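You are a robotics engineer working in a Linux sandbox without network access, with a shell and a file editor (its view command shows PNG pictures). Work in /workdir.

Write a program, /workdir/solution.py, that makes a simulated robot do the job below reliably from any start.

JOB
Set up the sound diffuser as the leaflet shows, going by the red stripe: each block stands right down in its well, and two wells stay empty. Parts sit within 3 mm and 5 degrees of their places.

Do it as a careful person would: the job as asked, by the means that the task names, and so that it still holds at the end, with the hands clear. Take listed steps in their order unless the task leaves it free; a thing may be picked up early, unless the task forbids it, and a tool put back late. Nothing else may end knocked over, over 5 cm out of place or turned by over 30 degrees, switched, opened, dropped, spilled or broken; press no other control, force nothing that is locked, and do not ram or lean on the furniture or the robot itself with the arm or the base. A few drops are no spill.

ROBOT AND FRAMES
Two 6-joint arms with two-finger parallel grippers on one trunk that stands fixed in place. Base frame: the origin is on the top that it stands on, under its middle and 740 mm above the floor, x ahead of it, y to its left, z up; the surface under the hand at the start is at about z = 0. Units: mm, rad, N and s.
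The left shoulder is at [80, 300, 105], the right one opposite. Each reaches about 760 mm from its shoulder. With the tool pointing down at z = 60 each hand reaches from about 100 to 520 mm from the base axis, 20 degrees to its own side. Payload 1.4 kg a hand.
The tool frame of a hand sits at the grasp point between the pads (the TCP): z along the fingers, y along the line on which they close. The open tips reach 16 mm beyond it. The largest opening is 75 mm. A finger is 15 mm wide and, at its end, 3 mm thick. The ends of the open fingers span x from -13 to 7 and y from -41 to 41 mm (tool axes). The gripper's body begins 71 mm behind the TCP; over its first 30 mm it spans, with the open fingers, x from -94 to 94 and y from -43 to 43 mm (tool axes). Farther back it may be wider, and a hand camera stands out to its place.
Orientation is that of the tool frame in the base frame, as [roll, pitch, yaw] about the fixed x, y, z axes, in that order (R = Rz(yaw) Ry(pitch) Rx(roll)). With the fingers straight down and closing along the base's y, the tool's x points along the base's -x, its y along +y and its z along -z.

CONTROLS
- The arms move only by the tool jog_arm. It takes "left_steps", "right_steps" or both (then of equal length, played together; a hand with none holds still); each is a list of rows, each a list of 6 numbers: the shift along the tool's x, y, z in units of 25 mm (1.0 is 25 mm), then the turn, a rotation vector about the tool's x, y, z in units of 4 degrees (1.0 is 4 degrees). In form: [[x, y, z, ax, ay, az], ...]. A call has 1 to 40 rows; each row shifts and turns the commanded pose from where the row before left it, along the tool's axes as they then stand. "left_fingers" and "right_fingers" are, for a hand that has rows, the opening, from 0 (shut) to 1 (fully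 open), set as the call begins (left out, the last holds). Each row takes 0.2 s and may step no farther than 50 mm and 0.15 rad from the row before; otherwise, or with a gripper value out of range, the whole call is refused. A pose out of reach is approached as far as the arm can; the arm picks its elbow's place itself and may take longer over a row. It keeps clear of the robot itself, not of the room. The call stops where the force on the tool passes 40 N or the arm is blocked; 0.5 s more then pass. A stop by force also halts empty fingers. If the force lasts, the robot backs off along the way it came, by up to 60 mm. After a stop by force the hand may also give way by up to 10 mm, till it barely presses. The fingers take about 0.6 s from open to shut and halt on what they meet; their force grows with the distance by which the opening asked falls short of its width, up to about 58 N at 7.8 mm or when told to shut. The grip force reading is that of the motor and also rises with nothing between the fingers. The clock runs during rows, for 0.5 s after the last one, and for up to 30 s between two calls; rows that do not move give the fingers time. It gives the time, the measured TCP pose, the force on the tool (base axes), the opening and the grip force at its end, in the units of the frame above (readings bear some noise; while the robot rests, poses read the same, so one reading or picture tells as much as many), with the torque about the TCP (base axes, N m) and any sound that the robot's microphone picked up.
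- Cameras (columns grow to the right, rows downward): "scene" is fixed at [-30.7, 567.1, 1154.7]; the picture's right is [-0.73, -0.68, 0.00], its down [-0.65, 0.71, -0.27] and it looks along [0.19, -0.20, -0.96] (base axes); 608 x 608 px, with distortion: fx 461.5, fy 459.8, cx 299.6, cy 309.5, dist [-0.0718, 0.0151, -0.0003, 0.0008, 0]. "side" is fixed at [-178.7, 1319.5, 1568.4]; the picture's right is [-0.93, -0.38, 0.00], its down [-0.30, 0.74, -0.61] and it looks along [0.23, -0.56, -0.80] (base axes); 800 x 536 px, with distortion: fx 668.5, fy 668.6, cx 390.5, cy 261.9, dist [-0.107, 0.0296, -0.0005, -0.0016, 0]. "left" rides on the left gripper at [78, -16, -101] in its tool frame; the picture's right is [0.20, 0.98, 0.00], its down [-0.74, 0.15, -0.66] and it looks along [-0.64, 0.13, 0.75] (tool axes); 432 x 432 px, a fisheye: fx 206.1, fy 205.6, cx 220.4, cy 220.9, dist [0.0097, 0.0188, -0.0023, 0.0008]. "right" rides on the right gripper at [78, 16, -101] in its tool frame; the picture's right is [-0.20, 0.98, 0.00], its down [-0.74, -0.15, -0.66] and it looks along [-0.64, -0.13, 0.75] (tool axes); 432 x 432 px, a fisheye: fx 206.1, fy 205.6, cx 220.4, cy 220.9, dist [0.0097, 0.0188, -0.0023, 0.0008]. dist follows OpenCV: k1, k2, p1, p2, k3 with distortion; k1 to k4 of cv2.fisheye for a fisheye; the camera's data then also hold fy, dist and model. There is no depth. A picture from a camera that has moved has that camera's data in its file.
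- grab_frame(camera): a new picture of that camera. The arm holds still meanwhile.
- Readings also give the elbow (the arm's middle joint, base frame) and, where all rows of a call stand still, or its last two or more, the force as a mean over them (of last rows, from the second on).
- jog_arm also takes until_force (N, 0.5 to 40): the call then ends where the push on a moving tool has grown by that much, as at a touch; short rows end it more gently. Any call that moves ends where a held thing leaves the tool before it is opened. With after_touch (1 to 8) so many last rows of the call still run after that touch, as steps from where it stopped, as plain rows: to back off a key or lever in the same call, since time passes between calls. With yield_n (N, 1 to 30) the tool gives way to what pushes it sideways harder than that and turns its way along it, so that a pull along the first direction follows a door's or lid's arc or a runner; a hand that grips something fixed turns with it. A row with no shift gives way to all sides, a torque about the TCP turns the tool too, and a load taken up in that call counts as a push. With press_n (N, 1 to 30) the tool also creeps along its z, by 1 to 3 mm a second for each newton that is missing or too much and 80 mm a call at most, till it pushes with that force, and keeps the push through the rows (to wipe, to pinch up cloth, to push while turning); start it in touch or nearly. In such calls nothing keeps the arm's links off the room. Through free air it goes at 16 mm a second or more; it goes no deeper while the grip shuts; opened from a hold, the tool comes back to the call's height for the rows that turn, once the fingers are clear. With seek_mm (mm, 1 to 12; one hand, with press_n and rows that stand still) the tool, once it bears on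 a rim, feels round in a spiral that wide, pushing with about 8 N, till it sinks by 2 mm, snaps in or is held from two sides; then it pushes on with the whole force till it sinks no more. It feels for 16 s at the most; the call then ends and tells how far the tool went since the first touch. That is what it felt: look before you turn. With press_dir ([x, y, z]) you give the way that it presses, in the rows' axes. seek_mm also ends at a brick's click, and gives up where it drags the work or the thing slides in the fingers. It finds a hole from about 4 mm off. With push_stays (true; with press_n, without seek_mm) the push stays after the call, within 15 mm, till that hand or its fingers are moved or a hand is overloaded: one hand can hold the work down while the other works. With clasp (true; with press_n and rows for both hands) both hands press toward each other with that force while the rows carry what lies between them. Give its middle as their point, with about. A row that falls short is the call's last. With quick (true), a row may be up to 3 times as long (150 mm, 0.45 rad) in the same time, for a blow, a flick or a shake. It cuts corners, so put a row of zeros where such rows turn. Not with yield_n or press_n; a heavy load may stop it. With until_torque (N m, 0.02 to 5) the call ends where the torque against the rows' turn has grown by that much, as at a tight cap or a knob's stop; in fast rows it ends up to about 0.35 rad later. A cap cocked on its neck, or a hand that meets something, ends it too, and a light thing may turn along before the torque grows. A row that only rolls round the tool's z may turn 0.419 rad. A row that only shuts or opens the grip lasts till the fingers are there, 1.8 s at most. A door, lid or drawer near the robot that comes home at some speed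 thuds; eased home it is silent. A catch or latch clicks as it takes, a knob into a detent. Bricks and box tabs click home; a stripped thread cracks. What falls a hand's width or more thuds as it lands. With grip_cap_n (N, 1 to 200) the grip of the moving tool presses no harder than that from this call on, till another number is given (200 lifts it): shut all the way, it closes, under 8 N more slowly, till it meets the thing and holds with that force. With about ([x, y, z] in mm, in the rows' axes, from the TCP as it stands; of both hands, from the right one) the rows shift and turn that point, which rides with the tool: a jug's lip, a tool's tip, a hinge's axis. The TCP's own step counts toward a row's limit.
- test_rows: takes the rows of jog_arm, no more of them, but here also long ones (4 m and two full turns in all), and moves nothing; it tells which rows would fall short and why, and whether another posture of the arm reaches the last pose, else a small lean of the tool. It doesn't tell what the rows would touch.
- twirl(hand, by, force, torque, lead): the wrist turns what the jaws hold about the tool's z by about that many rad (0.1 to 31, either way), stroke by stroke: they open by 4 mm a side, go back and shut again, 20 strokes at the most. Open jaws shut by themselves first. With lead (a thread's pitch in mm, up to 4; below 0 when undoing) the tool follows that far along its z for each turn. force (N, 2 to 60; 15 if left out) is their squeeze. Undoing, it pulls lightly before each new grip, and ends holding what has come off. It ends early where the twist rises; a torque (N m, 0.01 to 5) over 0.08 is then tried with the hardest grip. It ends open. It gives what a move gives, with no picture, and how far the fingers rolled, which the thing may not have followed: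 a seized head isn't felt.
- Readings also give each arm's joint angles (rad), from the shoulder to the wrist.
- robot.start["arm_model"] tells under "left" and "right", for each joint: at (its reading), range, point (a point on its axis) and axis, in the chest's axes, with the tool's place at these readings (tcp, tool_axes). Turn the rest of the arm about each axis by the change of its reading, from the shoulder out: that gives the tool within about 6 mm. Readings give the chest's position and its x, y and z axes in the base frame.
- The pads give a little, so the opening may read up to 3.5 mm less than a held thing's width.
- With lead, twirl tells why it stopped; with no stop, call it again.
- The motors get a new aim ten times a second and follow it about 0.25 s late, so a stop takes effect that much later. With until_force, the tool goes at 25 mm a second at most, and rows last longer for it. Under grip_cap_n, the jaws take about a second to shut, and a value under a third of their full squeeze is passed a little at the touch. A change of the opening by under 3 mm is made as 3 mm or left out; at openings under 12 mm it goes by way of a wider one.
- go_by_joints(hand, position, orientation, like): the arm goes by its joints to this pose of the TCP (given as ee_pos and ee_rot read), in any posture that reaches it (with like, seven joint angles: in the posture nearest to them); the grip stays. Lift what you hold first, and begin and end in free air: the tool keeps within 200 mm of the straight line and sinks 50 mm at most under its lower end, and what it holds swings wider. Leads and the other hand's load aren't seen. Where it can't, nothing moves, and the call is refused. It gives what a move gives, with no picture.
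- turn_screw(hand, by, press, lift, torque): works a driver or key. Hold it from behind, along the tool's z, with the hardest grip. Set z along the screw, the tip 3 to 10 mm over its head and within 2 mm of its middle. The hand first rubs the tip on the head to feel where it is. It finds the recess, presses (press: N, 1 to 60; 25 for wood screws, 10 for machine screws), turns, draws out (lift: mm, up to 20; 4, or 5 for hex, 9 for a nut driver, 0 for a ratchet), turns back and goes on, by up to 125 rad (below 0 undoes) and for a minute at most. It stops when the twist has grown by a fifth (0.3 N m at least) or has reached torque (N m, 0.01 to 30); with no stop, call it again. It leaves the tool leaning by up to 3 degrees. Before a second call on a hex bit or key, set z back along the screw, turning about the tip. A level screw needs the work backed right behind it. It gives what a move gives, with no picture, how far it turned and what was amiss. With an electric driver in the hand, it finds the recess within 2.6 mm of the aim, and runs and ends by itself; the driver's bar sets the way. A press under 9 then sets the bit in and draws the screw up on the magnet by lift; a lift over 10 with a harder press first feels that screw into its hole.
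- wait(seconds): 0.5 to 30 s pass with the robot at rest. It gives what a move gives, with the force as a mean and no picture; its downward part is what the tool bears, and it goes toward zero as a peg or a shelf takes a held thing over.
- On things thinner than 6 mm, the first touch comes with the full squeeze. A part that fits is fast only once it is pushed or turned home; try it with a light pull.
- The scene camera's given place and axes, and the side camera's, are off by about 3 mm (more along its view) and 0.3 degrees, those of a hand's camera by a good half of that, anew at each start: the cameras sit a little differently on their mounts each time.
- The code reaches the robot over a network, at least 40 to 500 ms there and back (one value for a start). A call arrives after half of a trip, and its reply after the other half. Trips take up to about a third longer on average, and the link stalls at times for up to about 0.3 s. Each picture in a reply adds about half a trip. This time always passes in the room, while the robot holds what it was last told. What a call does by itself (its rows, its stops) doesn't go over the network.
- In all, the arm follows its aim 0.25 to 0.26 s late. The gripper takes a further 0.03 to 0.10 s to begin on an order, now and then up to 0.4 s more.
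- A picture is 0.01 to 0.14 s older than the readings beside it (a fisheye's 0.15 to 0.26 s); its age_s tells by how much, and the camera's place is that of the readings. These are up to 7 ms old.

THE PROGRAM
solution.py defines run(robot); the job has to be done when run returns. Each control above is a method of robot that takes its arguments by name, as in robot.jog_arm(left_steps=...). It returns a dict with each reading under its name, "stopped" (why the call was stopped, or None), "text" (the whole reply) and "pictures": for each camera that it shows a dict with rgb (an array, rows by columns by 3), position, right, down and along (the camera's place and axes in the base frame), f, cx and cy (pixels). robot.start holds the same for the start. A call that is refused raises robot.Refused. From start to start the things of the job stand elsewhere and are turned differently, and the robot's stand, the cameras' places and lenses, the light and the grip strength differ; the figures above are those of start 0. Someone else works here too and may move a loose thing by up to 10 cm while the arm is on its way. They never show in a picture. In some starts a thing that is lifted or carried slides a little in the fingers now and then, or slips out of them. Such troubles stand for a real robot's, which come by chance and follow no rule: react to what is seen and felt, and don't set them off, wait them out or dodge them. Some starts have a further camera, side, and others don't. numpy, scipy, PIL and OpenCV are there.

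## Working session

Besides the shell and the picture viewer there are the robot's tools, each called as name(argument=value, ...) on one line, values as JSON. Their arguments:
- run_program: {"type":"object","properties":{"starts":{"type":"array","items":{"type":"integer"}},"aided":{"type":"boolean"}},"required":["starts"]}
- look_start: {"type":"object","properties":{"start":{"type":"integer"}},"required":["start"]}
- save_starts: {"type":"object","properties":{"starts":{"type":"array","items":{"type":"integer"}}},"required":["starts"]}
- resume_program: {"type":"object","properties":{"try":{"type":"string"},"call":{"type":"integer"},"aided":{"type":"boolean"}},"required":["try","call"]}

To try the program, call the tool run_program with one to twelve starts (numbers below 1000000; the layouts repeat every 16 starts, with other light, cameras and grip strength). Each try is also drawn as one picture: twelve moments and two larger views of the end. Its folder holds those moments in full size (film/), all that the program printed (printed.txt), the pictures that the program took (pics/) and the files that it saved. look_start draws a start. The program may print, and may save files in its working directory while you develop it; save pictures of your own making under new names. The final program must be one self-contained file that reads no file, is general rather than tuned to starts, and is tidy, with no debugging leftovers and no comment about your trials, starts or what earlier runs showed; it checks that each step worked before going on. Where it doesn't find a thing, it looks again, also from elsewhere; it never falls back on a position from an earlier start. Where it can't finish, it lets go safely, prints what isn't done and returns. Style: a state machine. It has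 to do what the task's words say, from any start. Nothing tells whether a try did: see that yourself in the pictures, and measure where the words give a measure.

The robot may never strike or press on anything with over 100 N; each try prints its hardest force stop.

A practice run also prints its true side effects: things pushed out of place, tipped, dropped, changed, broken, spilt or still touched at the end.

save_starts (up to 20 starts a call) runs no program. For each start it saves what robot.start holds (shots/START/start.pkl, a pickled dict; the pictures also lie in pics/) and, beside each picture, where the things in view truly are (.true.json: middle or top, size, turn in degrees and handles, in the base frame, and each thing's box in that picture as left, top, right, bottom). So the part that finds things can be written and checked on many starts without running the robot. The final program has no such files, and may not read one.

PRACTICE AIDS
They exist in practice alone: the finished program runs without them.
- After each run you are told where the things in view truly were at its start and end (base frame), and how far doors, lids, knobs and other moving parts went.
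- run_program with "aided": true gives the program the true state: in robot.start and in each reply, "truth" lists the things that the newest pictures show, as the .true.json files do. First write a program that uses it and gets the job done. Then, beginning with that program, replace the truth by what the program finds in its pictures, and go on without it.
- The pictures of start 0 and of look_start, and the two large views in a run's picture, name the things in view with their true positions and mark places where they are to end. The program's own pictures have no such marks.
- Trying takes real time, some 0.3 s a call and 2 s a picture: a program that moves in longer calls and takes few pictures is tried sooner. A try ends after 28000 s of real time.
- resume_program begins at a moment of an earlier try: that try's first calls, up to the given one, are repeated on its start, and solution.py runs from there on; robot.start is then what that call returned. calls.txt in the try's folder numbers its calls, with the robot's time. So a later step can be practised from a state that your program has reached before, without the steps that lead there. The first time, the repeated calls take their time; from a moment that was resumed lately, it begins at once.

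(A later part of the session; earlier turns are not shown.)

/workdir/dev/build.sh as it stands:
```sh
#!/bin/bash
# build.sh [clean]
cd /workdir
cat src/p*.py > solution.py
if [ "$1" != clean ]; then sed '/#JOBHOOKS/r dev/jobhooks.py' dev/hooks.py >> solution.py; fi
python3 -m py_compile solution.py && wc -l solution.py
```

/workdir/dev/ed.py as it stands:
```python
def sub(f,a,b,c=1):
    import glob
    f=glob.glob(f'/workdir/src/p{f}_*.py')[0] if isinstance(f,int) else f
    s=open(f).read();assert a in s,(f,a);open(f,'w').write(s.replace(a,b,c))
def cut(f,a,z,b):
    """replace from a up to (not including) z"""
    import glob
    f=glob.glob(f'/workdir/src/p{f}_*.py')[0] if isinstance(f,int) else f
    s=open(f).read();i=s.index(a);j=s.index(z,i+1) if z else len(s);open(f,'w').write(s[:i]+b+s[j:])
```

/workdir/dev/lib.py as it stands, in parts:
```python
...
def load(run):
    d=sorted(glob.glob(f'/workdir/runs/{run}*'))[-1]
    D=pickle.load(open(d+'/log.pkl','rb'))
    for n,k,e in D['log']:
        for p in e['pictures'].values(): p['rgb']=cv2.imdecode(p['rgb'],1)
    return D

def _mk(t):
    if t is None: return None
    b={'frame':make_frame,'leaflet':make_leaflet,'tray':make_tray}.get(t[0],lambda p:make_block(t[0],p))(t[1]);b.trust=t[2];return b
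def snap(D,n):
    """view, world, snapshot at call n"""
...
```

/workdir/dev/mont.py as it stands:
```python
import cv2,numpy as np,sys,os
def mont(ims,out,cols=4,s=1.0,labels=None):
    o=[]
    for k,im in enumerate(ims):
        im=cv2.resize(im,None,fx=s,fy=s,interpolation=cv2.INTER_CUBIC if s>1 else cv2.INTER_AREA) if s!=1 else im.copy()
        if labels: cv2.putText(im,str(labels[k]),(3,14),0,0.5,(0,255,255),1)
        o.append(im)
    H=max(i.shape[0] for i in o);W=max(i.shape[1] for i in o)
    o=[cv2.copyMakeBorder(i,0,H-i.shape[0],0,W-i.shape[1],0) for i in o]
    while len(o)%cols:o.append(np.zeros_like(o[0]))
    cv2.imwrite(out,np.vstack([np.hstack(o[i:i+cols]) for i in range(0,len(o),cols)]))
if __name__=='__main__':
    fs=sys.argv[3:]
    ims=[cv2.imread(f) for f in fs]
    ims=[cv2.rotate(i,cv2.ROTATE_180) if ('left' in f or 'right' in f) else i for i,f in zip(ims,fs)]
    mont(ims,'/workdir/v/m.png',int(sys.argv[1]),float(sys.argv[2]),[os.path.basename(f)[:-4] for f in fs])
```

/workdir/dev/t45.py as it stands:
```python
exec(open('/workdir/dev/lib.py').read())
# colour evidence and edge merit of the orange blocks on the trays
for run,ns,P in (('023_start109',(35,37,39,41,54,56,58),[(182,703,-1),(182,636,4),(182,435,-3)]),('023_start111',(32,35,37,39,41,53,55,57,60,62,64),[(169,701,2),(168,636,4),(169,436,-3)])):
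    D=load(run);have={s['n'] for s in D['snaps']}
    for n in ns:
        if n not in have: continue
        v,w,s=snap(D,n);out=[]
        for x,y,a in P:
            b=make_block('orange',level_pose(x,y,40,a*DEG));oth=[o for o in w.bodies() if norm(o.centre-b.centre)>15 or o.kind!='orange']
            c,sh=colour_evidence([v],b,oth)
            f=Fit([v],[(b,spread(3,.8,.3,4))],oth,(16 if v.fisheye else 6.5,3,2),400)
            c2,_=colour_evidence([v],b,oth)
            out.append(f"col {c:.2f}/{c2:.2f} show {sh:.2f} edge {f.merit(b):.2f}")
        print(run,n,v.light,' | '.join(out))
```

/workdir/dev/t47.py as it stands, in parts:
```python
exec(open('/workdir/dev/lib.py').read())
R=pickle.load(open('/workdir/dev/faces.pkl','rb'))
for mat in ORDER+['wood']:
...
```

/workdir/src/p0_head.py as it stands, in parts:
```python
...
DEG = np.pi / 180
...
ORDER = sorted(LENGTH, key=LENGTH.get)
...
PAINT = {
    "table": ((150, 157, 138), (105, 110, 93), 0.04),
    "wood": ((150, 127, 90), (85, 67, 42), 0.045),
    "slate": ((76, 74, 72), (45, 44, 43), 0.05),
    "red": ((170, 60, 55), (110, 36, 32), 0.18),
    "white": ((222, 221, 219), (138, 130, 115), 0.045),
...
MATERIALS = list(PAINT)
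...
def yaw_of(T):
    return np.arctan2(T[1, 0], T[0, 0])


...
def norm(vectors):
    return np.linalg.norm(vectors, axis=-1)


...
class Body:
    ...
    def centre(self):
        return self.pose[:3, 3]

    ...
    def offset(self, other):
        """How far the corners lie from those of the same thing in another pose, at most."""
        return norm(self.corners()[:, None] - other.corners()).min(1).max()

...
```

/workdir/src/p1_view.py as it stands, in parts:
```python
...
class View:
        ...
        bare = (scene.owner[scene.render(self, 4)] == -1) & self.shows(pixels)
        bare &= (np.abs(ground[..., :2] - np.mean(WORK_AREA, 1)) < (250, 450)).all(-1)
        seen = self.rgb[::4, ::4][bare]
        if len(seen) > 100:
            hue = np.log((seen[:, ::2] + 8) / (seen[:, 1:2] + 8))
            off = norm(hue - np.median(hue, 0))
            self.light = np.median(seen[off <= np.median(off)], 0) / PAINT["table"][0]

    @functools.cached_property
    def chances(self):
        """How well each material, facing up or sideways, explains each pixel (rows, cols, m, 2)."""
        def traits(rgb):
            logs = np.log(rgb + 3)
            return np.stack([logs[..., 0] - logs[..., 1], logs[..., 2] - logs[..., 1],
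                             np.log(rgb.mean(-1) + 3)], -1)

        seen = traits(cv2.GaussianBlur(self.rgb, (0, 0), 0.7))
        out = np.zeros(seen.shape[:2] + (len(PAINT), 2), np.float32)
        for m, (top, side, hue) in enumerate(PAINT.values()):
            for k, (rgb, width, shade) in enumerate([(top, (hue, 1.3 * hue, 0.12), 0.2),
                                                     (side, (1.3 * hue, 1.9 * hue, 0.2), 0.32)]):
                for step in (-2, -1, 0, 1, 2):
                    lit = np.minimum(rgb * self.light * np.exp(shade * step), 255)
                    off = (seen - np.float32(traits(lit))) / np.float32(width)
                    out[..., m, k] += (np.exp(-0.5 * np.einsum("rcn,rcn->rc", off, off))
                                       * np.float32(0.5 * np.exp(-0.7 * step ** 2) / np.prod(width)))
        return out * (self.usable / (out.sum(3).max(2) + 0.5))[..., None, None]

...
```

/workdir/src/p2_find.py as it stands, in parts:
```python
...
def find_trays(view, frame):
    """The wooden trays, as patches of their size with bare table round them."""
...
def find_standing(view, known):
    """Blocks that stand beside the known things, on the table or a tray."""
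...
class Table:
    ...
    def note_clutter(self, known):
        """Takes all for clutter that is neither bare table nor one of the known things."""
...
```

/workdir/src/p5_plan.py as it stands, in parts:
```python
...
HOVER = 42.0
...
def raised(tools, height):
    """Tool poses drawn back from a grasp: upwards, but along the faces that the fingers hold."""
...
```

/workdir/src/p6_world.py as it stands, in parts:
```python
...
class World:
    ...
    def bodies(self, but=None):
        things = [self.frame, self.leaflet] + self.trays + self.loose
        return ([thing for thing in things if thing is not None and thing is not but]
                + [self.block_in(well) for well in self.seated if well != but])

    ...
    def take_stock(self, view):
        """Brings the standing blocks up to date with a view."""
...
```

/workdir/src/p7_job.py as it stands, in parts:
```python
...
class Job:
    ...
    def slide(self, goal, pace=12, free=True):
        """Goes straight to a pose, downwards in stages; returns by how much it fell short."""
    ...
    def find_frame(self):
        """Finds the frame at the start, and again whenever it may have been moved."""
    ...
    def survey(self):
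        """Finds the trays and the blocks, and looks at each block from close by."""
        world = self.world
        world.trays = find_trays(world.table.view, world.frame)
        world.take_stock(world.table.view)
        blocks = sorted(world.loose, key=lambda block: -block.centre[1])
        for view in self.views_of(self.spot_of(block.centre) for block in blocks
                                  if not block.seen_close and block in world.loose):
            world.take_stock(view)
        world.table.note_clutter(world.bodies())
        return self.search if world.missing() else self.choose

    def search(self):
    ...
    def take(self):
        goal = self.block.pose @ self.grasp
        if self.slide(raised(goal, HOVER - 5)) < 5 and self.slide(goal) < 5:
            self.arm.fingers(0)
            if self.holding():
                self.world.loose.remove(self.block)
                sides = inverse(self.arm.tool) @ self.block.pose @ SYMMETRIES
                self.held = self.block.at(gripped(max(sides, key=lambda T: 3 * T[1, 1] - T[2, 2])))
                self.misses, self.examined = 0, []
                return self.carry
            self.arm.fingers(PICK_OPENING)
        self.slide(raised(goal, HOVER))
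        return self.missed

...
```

```bash
cd /workdir && cat > dev/t48.py <<'EOF'
exec(open('/workdir/dev/lib.py').read())
R=pickle.load(open('/workdir/dev/faces.pkl','rb'))
TAB=np.array(PAINT['table'][0],float)
def traits(rgb):
    logs = np.log(rgb + 3)
    return np.stack([logs[..., 0] - logs[..., 1], logs[..., 2] - logs[..., 1],np.log(rgb.mean(-1) + 3)], -1)
def lin(rgb,light,g): return np.minimum(rgb*light*g,255)
def mk(W):
    def sh(rgb,light,g):
        gain=np.log1p(-np.minimum(TAB*light,250)/W)/np.log1p(-TAB/W)
        return np.minimum(W*(1-(1-rgb/W)**(gain*g)),255)
    return sh
def mk2(W):
    def sh(rgb,light,g):
        gain=np.log1p(-np.minimum(TAB*light,250)/W)/np.log1p(-TAB/W)
        return np.minimum(g*W*(1-(1-rgb/W)**gain),255)
    return sh
def pale(k,t):
    def f(rgb,light,g):
        lit=rgb*light*g
        share=np.clip(k*(lit.max(-1,keepdims=True)-t)/255,0,1)
        return np.minimum(lit+share*(lit.mean(-1,keepdims=True)*light/light.mean(-1,keepdims=True)-lit),255)
    return f
seen=traits(np.array([x['rgb'] for x in R]));L=np.array([x['light'] for x in R])
def chances(models):
    out=np.zeros((len(R),len(PAINT),2))
    for m,(top,side,hue) in enumerate(PAINT.values()):
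        for k,(rgb,width,shade) in enumerate([(top,(hue,1.3*hue,.12),.2),(side,(1.3*hue,1.9*hue,.2),.32)]):
            for step in (-2,-1,0,1,2):
              for model in models:
                off=(seen-traits(model(np.array(rgb,float),L,np.exp(shade*step))))/width
                out[:,m,k]+=np.exp(-.5*(off**2).sum(1))*.5*np.exp(-.7*step**2)/np.prod(width)/len(models)
    return out.sum(2)/(out.sum(2).max(1)+.5)[:,None]
for name,models in dict(lin=[lin],w255=[mk(255)],w300=[mk(300)],b255=[mk2(255)],both=[lin,mk(255)],p1=[pale(1,220)],p2=[pale(.8,200)],p3=[pale(.6,200)]).items():
    C=chances(models);print('==',name)
    for mat in ORDER+['wood','slate','red']:
        o=''
        for up in (1,0):
            i=np.array([x['mat']==mat and x['up']==up for x in R])
            if i.any(): own=C[i,MATERIALS.index(mat)];o+=f"  {'top' if up else 'side'} {i.sum():4d} {np.percentile(own,[1,5,25])} <.5: {(own<.5).sum():3d}"
        print(f'{mat:7s}',o)
EOF
python3 dev/t48.py
```

```text
== lin
white     top  363 [1. 1. 1.] <.5:   0  side  178 [0.   0.43 1.  ] <.5:  13
orange    top  333 [0.03 0.16 1.  ] <.5:  28  side  306 [0.99 0.99 0.99] <.5:   0
teal      top  305 [0.99 0.99 1.  ] <.5:   0  side  339 [0.28 0.9  0.99] <.5:   4
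brown     top  401 [1. 1. 1.] <.5:   0  side  551 [0.83 0.99 1.  ] <.5:   3
wood      top  195 [1. 1. 1.] <.5:   0  side   69 [0.99 0.99 1.  ] <.5:   0
slate     top   99 [1. 1. 1.] <.5:   0  side   21 [0.95 0.99 0.99] <.5:   0
red       top   53 [0.97 0.98 0.99] <.5:   0
== w255
white     top  363 [1. 1. 1.] <.5:   0  side  178 [0.   0.13 1.  ] <.5:  19
orange    top  333 [0.48 0.99 1.  ] <.5:   4  side  306 [0.97 0.98 0.99] <.5:   0
teal      top  305 [0.99 0.99 1.  ] <.5:   0  side  339 [0.1  0.87 0.98] <.5:   9
brown     top  401 [0.99 1.   1.  ] <.5:   0  side  551 [0.7  0.99 1.  ] <.5:   4
wood      top  195 [0.21 0.44 1.  ] <.5:  12  side   69 [0.34 0.59 1.  ] <.5:   3
slate     top   99 [1. 1. 1.] <.5:   0  side   21 [0.97 0.99 0.99] <.5:   0
red       top   53 [0.98 0.98 0.99] <.5:   0
== w300
white     top  363 [1. 1. 1.] <.5:   0  side  178 [0.   0.29 1.  ] <.5:  12
orange    top  333 [0.17 0.99 1.  ] <.5:  10  side  306 [0.98 0.99 0.99] <.5:   0
teal      top  305 [0.99 0.99 1.  ] <.5:   0  side  339 [0.22 0.89 0.98] <.5:   7
brown     top  401 [1. 1. 1.] <.5:   0  side  551 [0.98 0.99 1.  ] <.5:   2
wood      top  195 [1. 1. 1.] <.5:   0  side   69 [0.79 0.99 1.  ] <.5:   0
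slate     top   99 [1. 1. 1.] <.5:   0  side   21 [0.97 0.99 0.99] <.5:   0
red       top   53 [0.98 0.99 0.99] <.5:   0
== b255
white     top  363 [1. 1. 1.] <.5:   0  side  178 [0.   0.11 1.  ] <.5:  24
orange    top  333 [0.18 0.99 1.  ] <.5:  10  side  306 [0.92 0.97 0.99] <.5:   1
teal      top  305 [0.99 0.99 1.  ] <.5:   0  side  339 [0.17 0.9  0.98] <.5:   9
brown     top  401 [0.99 1.   1.  ] <.5:   0  side  551 [0.76 0.99 1.  ] <.5:   3
wood      top  195 [0.13 0.31 1.  ] <.5:  15  side   69 [0.39 0.63 1.  ] <.5:   2
slate     top   99 [1. 1. 1.] <.5:   0  side   21 [0.97 0.99 0.99] <.5:   0
red       top   53 [0.99 0.99 0.99] <.5:   0
== both
white     top  363 [1. 1. 1.] <.5:   0  side  178 [0.  0.3 1. ] <.5:  13
orange    top  333 [0.15 0.75 1.  ] <.5:  14  side  306 [0.99 0.99 0.99] <.5:   0
teal      top  305 [0.99 0.99 1.  ] <.5:   0  side  339 [0.13 0.89 0.98] <.5:   8
brown     top  401 [1. 1. 1.] <.5:   0  side  551 [0.95 0.99 1.  ] <.5:   2
wood      top  195 [1. 1. 1.] <.5:   0  side   69 [0.94 0.99 1.  ] <.5:   0
slate     top   99 [1. 1. 1.] <.5:   0  side   21 [0.97 0.99 0.99] <.5:   0
red       top   53 [0.98 0.98 0.99] <.5:   0
== p1
white     top  363 [1. 1. 1.] <.5:   0  side  178 [0.   0.43 1.  ] <.5:  13
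orange    top  333 [0.33 0.96 1.  ] <.5:   7  side  306 [0.99 0.99 0.99] <.5:   0
teal      top  305 [0.99 0.99 1.  ] <.5:   0  side  339 [0.28 0.9  0.99] <.5:   4
brown     top  401 [1. 1. 1.] <.5:   0  side  551 [0.83 0.99 1.  ] <.5:   3
wood      top  195 [1. 1. 1.] <.5:   0  side   69 [0.99 0.99 1.  ] <.5:   0
slate     top   99 [1. 1. 1.] <.5:   0  side   21 [0.95 0.99 0.99] <.5:   0
red       top   53 [0.99 0.99 0.99] <.5:   0
== p2
white     top  363 [1. 1. 1.] <.5:   0  side  178 [0.   0.43 1.  ] <.5:  13
orange    top  333 [0.42 0.99 1.  ] <.5:   6  side  306 [0.99 0.99 0.99] <.5:   0
teal      top  305 [0.99 0.99 1.  ] <.5:   0  side  339 [0.28 0.9  0.99] <.5:   4
brown     top  401 [1. 1. 1.] <.5:   0  side  551 [0.83 0.99 1.  ] <.5:   3
wood      top  195 [1. 1. 1.] <.5:   0  side   69 [0.99 0.99 1.  ] <.5:   0
slate     top   99 [1. 1. 1.] <.5:   0  side   21 [0.95 0.99 0.99] <.5:   0
red       top   53 [0.99 0.99 0.99] <.5:   0
== p3
white     top  363 [1. 1. 1.] <.5:   0  side  178 [0.   0.43 1.  ] <.5:  13
orange    top  333 [0.29 0.99 1.  ] <.5:   7  side  306 [0.99 0.99 0.99] <.5:   0
teal      top  305 [0.99 0.99 1.  ] <.5:   0  side  339 [0.28 0.9  0.99] <.5:   4
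brown     top  401 [1. 1. 1.] <.5:   0  side  551 [0.83 0.99 1.  ] <.5:   3
wood      top  195 [1. 1. 1.] <.5:   0  side   69 [0.99 0.99 1.  ] <.5:   0
slate     top   99 [1. 1. 1.] <.5:   0  side   21 [0.95 0.99 0.99] <.5:   0
red       top   53 [0.99 0.99 0.99] <.5:   0
```

```bash
cd /workdir && cp -r src /tmp/src_before_pale && cat > dev/t49.py <<'EOF'
exec(open('/workdir/dev/lib.py').read())
# scene-camera stock-taking on logged overviews; argv[1]=old uses the old colour model
if sys.argv[1]=='old':
    for _f in sorted(glob.glob('/tmp/src_before_pale/p*.py')): exec(compile(open(_f).read(),_f,'exec'))
for d in sorted(glob.glob('/workdir/runs/019_*')+glob.glob('/workdir/runs/02[23]_*')):
    run=d.split('/')[-1];D=load(run)
    ref=next(s for s in D['snaps'] if 'approach' in s['by'])
    B=list(map(_mk,ref['loose']));T=list(map(_mk,ref['trays']));F=_mk(ref['frame'])
    n=[s['n'] for s in D['snaps'] if s['whole']][1]
    v,w,s=snap(D,n)
    f=find_frame(v,[],[]);tr=find_trays(v,F)
    found=find_standing(v,[F,_mk(ref['leaflet'])]+tr)
    ok=[b for b in found if any(o.kind==b.kind and norm(o.centre-b.centre)<8 for o in B)]
    print(run,'frame',None if f is None else round(f.offset(F),1),'trays',[round(min(t.offset(o) for o in T)) for t in tr],'found',len(ok),'false',len(found)-len(ok),'min trust',{k[0]:round(min([b.trust for b in ok if b.kind==k],default=0),2) for k in ORDER},flush=True)
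EOF
python3 - <<'EOF'
exec(open('/workdir/dev/ed.py').read())
sub(1,'''    @functools.cached_property
    def chances(self):''','''    def lit(self, rgb):
        """How a colour comes out in this view's light; highlights are paler."""
        pale = np.clip((np.max(rgb * self.light) - 200) / 300, 0, 1)
        return np.minimum((rgb + pale * (rgb.mean() - rgb)) * self.light, 255)

    @functools.cached_property
    def chances(self):''')
sub(1,'''                    lit = np.minimum(rgb * self.light * np.exp(shade * step), 255)
''','''                    lit = self.lit(np.exp(shade * step) * np.array(rgb))
''')
sub(7,'''        if self.slide(raised(goal, HOVER - 5)) < 5 and self.slide(goal) < 5:
''','''        poised = any(self.slide(raised(goal, HOVER - 5)) < 5 for _ in range(3))
        if poised and self.slide(goal) < 5:
''')
EOF
(python3 dev/t49.py old > /tmp/old.txt 2>&1 &  python3 dev/t49.py new > /tmp/new.txt 2>&1; wait); sed -i 's/np.float64//g' /tmp/old.txt /tmp/new.txt; paste -d'\n' /tmp/old.txt /tmp/new.txt | tr -d "()'"
```

```text
019_start13 frame 0.1 trays [0, 0] found 18 false 0 min trust {w: 1.26, o: 1.59, t: 1.58, b: 1.59}
019_start13 frame 0.1 trays [0, 0] found 18 false 0 min trust {w: 1.27, o: 1.59, t: 1.58, b: 1.59}
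019_start14 frame 0.1 trays [0, 0] found 17 false 1 min trust {w: 1.55, o: 1.51, t: 1.74, b: 1.77}
019_start14 frame 0.1 trays [0, 0] found 17 false 1 min trust {w: 1.55, o: 1.51, t: 1.74, b: 1.77}
019_start15 frame 0.1 trays [0, 0] found 16 false 0 min trust {w: 1.11, o: 1.56, t: 1.68, b: 1.69}
019_start15 frame 0.1 trays [0, 0] found 16 false 0 min trust {w: 1.11, o: 1.56, t: 1.68, b: 1.69}
019_start16 frame 0.1 trays [0, 0] found 18 false 0 min trust {w: 1.21, o: 1.56, t: 1.64, b: 1.61}
019_start16 frame 0.2 trays [0, 0] found 18 false 0 min trust {w: 1.22, o: 1.57, t: 1.64, b: 1.61}
019_start17 frame 0.0 trays [0, 0] found 18 false 0 min trust {w: 1.69, o: 1.2, t: 1.65, b: 1.81}
019_start17 frame 0.0 trays [0, 0] found 18 false 0 min trust {w: 1.7, o: 1.24, t: 1.65, b: 1.81}
019_start18 frame 0.0 trays [0, 0] found 18 false 0 min trust {w: 1.51, o: 1.78, t: 1.69, b: 1.69}
019_start18 frame 0.0 trays [0, 0] found 18 false 0 min trust {w: 1.51, o: 1.79, t: 1.69, b: 1.69}
022_start23 frame 0.0 trays [0, 0] found 18 false 0 min trust {w: 1.47, o: 1.67, t: 1.76, b: 1.52}
022_start23 frame 0.0 trays [0, 0] found 18 false 0 min trust {w: 1.47, o: 1.67, t: 1.76, b: 1.52}
022_start24 frame 0.1 trays [0, 0] found 18 false 0 min trust {w: 1.47, o: 1.66, t: 1.77, b: 1.43}
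022_start24 frame 0.1 trays [0, 0] found 18 false 0 min trust {w: 1.47, o: 1.65, t: 1.77, b: 1.43}
022_start25 frame 0.0 trays [0, 0] found 18 false 0 min trust {w: 1.58, o: 1.64, t: 1.68, b: 1.79}
022_start25 frame 0.0 trays [0, 0] found 18 false 0 min trust {w: 1.58, o: 1.64, t: 1.68, b: 1.79}
022_start26 frame 0.0 trays [0, 0] found 18 false 0 min trust {w: 1.56, o: 1.67, t: 1.7, b: 1.84}
022_start26 frame 0.0 trays [0, 0] found 18 false 0 min trust {w: 1.56, o: 1.67, t: 1.7, b: 1.84}
022_start28 frame 0.1 trays [0, 0] found 18 false 0 min trust {w: 1.32, o: 1.69, t: 1.64, b: 1.74}
022_start28 frame 0.1 trays [0, 0] found 18 false 0 min trust {w: 1.32, o: 1.69, t: 1.64, b: 1.74}
022_start29 frame 0.0 trays [0, 0] found 18 false 1 min trust {w: 1.38, o: 1.58, t: 1.71, b: 1.83}
022_start29 frame 0.0 trays [0, 0] found 18 false 1 min trust {w: 1.38, o: 1.58, t: 1.71, b: 1.83}
023_start100 frame 0.0 trays [0, 0] found 18 false 0 min trust {w: 1.61, o: 1.68, t: 1.65, b: 1.79}
023_start100 frame 0.0 trays [0, 0] found 18 false 0 min trust {w: 1.61, o: 1.68, t: 1.65, b: 1.79}
023_start101 frame 0.1 trays [0, 0] found 18 false 0 min trust {w: 1.47, o: 1.71, t: 1.72, b: 1.62}
023_start101 frame 0.1 trays [0, 0] found 18 false 0 min trust {w: 1.48, o: 1.71, t: 1.72, b: 1.62}
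023_start102 frame 0.1 trays [0, 0] found 18 false 1 min trust {w: 1.35, o: 1.49, t: 1.67, b: 1.74}
023_start102 frame 0.1 trays [0, 0] found 18 false 1 min trust {w: 1.42, o: 1.49, t: 1.68, b: 1.74}
023_start103 frame 0.1 trays [0, 0] found 18 false 0 min trust {w: 1.45, o: 1.62, t: 1.58, b: 1.81}
023_start103 frame 0.1 trays [0, 0] found 18 false 0 min trust {w: 1.46, o: 1.63, t: 1.58, b: 1.81}
023_start104 frame 0.0 trays [0, 0] found 18 false 0 min trust {w: 1.68, o: 1.64, t: 1.48, b: 1.72}
023_start104 frame 0.0 trays [0, 0] found 18 false 0 min trust {w: 1.68, o: 1.6, t: 1.48, b: 1.72}
023_start105 frame 0.1 trays [0, 0] found 18 false 1 min trust {w: 1.52, o: 1.63, t: 1.55, b: 1.51}
023_start105 frame 0.1 trays [0, 0] found 18 false 1 min trust {w: 1.53, o: 1.67, t: 1.54, b: 1.51}
023_start106 frame 0.1 trays [0, 0] found 18 false 0 min trust {w: 1.55, o: 1.57, t: 1.7, b: 1.8}
023_start106 frame 0.1 trays [0, 0] found 18 false 0 min trust {w: 1.55, o: 1.56, t: 1.7, b: 1.8}
023_start107 frame 0.1 trays [0, 0] found 17 false 0 min trust {w: 1.44, o: 1.57, t: 1.68, b: 1.75}
023_start107 frame 0.1 trays [0, 0] found 18 false 0 min trust {w: 1.54, o: 1.61, t: 1.68, b: 1.75}
023_start108 frame 0.1 trays [0, 0] found 18 false 1 min trust {w: 1.23, o: 1.51, t: 1.68, b: 1.66}
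023_start108 frame 0.1 trays [0, 9] found 18 false 1 min trust {w: 1.26, o: 1.54, t: 1.72, b: 1.66}
023_start109 frame 0.0 trays [0, 0] found 18 false 1 min trust {w: 1.65, o: 1.51, t: 1.54, b: 1.5}
023_start109 frame 0.0 trays [3, 3] found 18 false 1 min trust {w: 1.68, o: 1.62, t: 1.5, b: 1.53}
023_start110 frame 0.0 trays [0, 0] found 18 false 0 min trust {w: 1.17, o: 1.55, t: 1.68, b: 1.77}
023_start110 frame 0.0 trays [0, 0] found 18 false 0 min trust {w: 1.19, o: 1.56, t: 1.68, b: 1.77}
023_start111 frame 0.0 trays [0, 0] found 16 false 0 min trust {w: 1.39, o: 1.41, t: 1.68, b: 1.75}
023_start111 frame 0.0 trays [0, 0] found 18 false 0 min trust {w: 1.46, o: 1.41, t: 1.68, b: 1.77}
```

```bash
cd /workdir && cat > dev/t50.py <<'EOF'
exec(open('/workdir/dev/lib.py').read())
for run in '019_start14 022_start29 023_start102 023_start105 023_start108 023_start109'.split():
    D=load(run)
    ref=next(s for s in D['snaps'] if 'approach' in s['by'])
    B=list(map(_mk,ref['loose']));T=list(map(_mk,ref['trays']));F=_mk(ref['frame'])
    n=[s['n'] for s in D['snaps'] if s['whole']][1]
    v,w,s=snap(D,n)
    tr=find_trays(v,F)
    found=find_standing(v,[F,_mk(ref['leaflet'])]+tr)
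    print(run,[(b.kind,b.centre,round(float(b.trust),2)) for b in found if not any(o.kind==b.kind and norm(o.centre-b.centre)<8 for o in B)],[(t.centre[:2],round(yaw_of(t.pose)/DEG)) for t in tr])
EOF
python3 dev/t50.py; python3 dev/t45.py | cut -c1-200; dev/build.sh
```

```text
019_start14 [('white', array([598.44, 314.96,  22.78]), 1.3)] [(array([219., -42.]), 0), (array([195., 570.]), 0)]
022_start29 [('white', array([573.23, 277.47,  22.55]), 1.43)] [(array([222., -45.]), 0), (array([219., 567.]), 0)]
023_start102 [('white', array([551.45, 332.57,  22.82]), 1.2)] [(array([210., -36.]), 0), (array([216., 573.]), 0)]
023_start105 [('white', array([619.18, 307.71,  22.63]), 1.29)] [(array([225., 570.]), 0), (array([225., -42.]), 0)]
023_start108 [('white', array([573.4 , 315.3 ,  22.91]), 1.19)] [(array([222., -45.]), 0), (array([207., 567.]), 4)]
023_start109 [('white', array([582.73, 277.9 ,  22.53]), 1.46)] [(array([219., 567.]), 0), (array([219., -42.]), 0)]
023_start109 35 [1.3  1.25 1.22] col 0.81/0.84 show 1.00 edge 0.51 | col 0.00/0.00 show 0.00 edge 0.00 | col 0.00/0.00 show 0.00 edge 0.00
023_start109 37 [1.33 1.27 1.24] col 0.91/0.89 show 1.00 edge 0.89 | col 0.58/0.59 show 1.00 edge 0.90 | col 0.00/0.00 show 0.00 edge 0.00
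023_start109 39 [1.4  1.34 1.3 ] col 0.65/0.65 show 1.00 edge 0.59 | col 0.94/0.94 show 1.00 edge 0.77 | col 0.00/0.00 show 0.00 edge 0.00
023_start109 41 [1.31 1.25 1.2 ] col 0.68/0.69 show 0.71 edge 0.93 | col 0.87/0.87 show 1.00 edge 0.77 | col 0.62/0.65 show 0.91 edge 0.96
023_start109 54 [1.39 1.34 1.31] col 0.87/0.87 show 0.88 edge 0.77 | col 0.93/0.93 show 0.86 edge 0.88 | col 0.58/0.57 show 1.00 edge 0.56
023_start109 56 [1.33 1.28 1.23] col 0.72/0.39 show 0.05 edge 0.47 | col 0.75/0.59 show 0.28 edge 0.53 | col 0.76/0.77 show 1.00 edge 0.74
023_start109 58 [1.33 1.27 1.22] col 0.78/0.78 show 0.05 edge 0.00 | col 0.00/0.00 show 0.00 edge 0.00 | col 0.91/0.90 show 1.00 edge 0.89
023_start111 32 [1.5  1.48 1.53] col 0.79/0.80 show 1.00 edge 0.73 | col 0.82/0.82 show 1.00 edge 0.44 | col 0.57/0.58 show 1.00 edge 0.17
023_start111 35 [1.45 1.39 1.44] col 0.90/0.95 show 1.00 edge 0.76 | col 0.93/0.95 show 0.12 edge 0.61 | col 0.00/0.00 show 0.00 edge 0.00
023_start111 37 [1.41 1.34 1.39] col 0.67/0.70 show 1.00 edge 0.78 | col 0.90/0.90 show 1.00 edge 0.92 | col 0.00/0.00 show 0.00 edge 0.00
023_start111 39 [1.31 1.25 1.28] col 0.88/0.88 show 0.83 edge 0.91 | col 0.87/0.89 show 1.00 edge 0.88 | col 0.00/0.00 show 0.00 edge 0.00
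023_start111 41 [1.45 1.39 1.43] col 0.00/0.00 show 0.00 edge 0.00 | col 0.00/0.00 show 0.00 edge 0.00 | col 0.00/0.00 show 0.00 edge 0.00
023_start111 53 [1.33 1.28 1.3 ] col 0.00/0.00 show 0.00 edge 0.00 | col 0.00/0.00 show 0.00 edge 0.00 | col 0.00/0.00 show 0.00 edge 0.00
023_start111 55 [1.39 1.34 1.37] col 0.00/0.00 show 0.00 edge 0.00 | col 0.00/0.00 show 0.00 edge 0.00 | col 0.00/0.00 show 0.00 edge 0.00
023_start111 57 [1.25 1.2  1.23] col 0.00/0.00 show 0.00 edge 0.00 | col 0.00/0.00 show 0.00 edge 0.00 | col 0.00/0.00 show 0.00 edge 0.00
023_start111 60 [1.44 1.38 1.43] col 0.80/0.94 show 0.33 edge 0.34 | col 0.92/0.94 show 1.00 edge 0.81 | col 0.65/0.66 show 1.00 edge 0.59
023_start111 62 [1.41 1.34 1.39] col 0.62/0.76 show 0.08 edge 0.07 | col 0.85/0.83 show 0.64 edge 0.67 | col 0.91/0.91 show 1.00 edge 0.74
023_start111 64 [1.42 1.36 1.4 ] col 0.83/0.84 show 0.65 edge 0.84 | col 0.88/0.88 show 0.81 edge 0.56 | col 0.92/0.90 show 1.00 edge 0.83
2252 solution.py
```

```bash
cd /workdir && cat > dev/t51.py <<'EOF'
exec(open('/workdir/dev/lib.py').read())
# replay of the survey
runs=sorted(glob.glob('/workdir/runs/019_*')+glob.glob('/workdir/runs/02[23]_*'))[int(sys.argv[1])::2]
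for d in runs:
    run=d.split('/')[-1];D=load(run)
    ref=next(s for s in D['snaps'] if 'approach' in s['by'])
    B=list(map(_mk,ref['loose']))
    n=[s['n'] for s in D['snaps'] if s['whole']][1]
    v,w,s=snap(D,n);w.leaflet=_mk(ref['leaflet']);w.plan=ref['plan']
    w.trays=find_trays(v,w.frame);w.take_stock(v)
    ns=[s['n'] for s in D['snaps'] if 'survey' in s['by']]
    for n in ns: w.take_stock(snap(D,n)[0])
    print(run,len(ns),len(w.loose),'unseen',[(b.kind,b.centre) for b in w.loose if not b.seen_close],'false',[(b.kind,b.centre) for b in w.loose if not any(o.kind==b.kind and norm(o.centre-b.centre)<8 for o in B)],flush=True)
EOF
(python3 dev/t51.py 0 > /tmp/a0.txt 2>&1 & python3 dev/t51.py 1 > /tmp/a1.txt 2>&1; wait); sort /tmp/a0.txt /tmp/a1.txt
```

```text
019_start13 6 18 unseen [] false []
019_start14 6 18 unseen [] false []
019_start15 17 18 unseen [] false []
019_start16 6 18 unseen [] false []
019_start17 6 18 unseen [] false []
019_start18 6 18 unseen [] false []
022_start23 6 18 unseen [] false []
022_start24 6 18 unseen [] false []
022_start25 6 18 unseen [] false []
022_start26 6 18 unseen [] false []
022_start28 6 18 unseen [] false []
022_start29 6 18 unseen [] false []
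023_start100 6 18 unseen [] false []
023_start101 6 18 unseen [] false []
023_start102 6 18 unseen [] false []
023_start103 6 18 unseen [] false []
023_start104 6 18 unseen [] false []
023_start105 6 18 unseen [] false []
023_start106 6 18 unseen [] false []
023_start107 6 18 unseen [] false []
023_start108 6 18 unseen [] false []
023_start109 6 18 unseen [] false []
023_start110 6 18 unseen [] false []
023_start111 5 18 unseen [('orange', array([168.95, 433.3 ,  39.98]))] false []
```

```bash
cd /workdir && python3 - <<'EOF'
exec(open('/workdir/dev/ed.py').read())
sub(7,'''            world.take_stock(view)
        world.table.note_clutter(world.bodies())
''','''            world.take_stock(view)
        world.loose = [block for block in world.loose if block.seen_close]
        world.table.note_clutter(world.bodies())
''')
EOF
dev/build.sh && awk 'length>100{print FILENAME": "FNR": "length}' src/*.py
```

```text
2253 solution.py
src/p1_view.py: 130: 101
src/p1_view.py: 374: 101
src/p7_job.py: 202: 101
```

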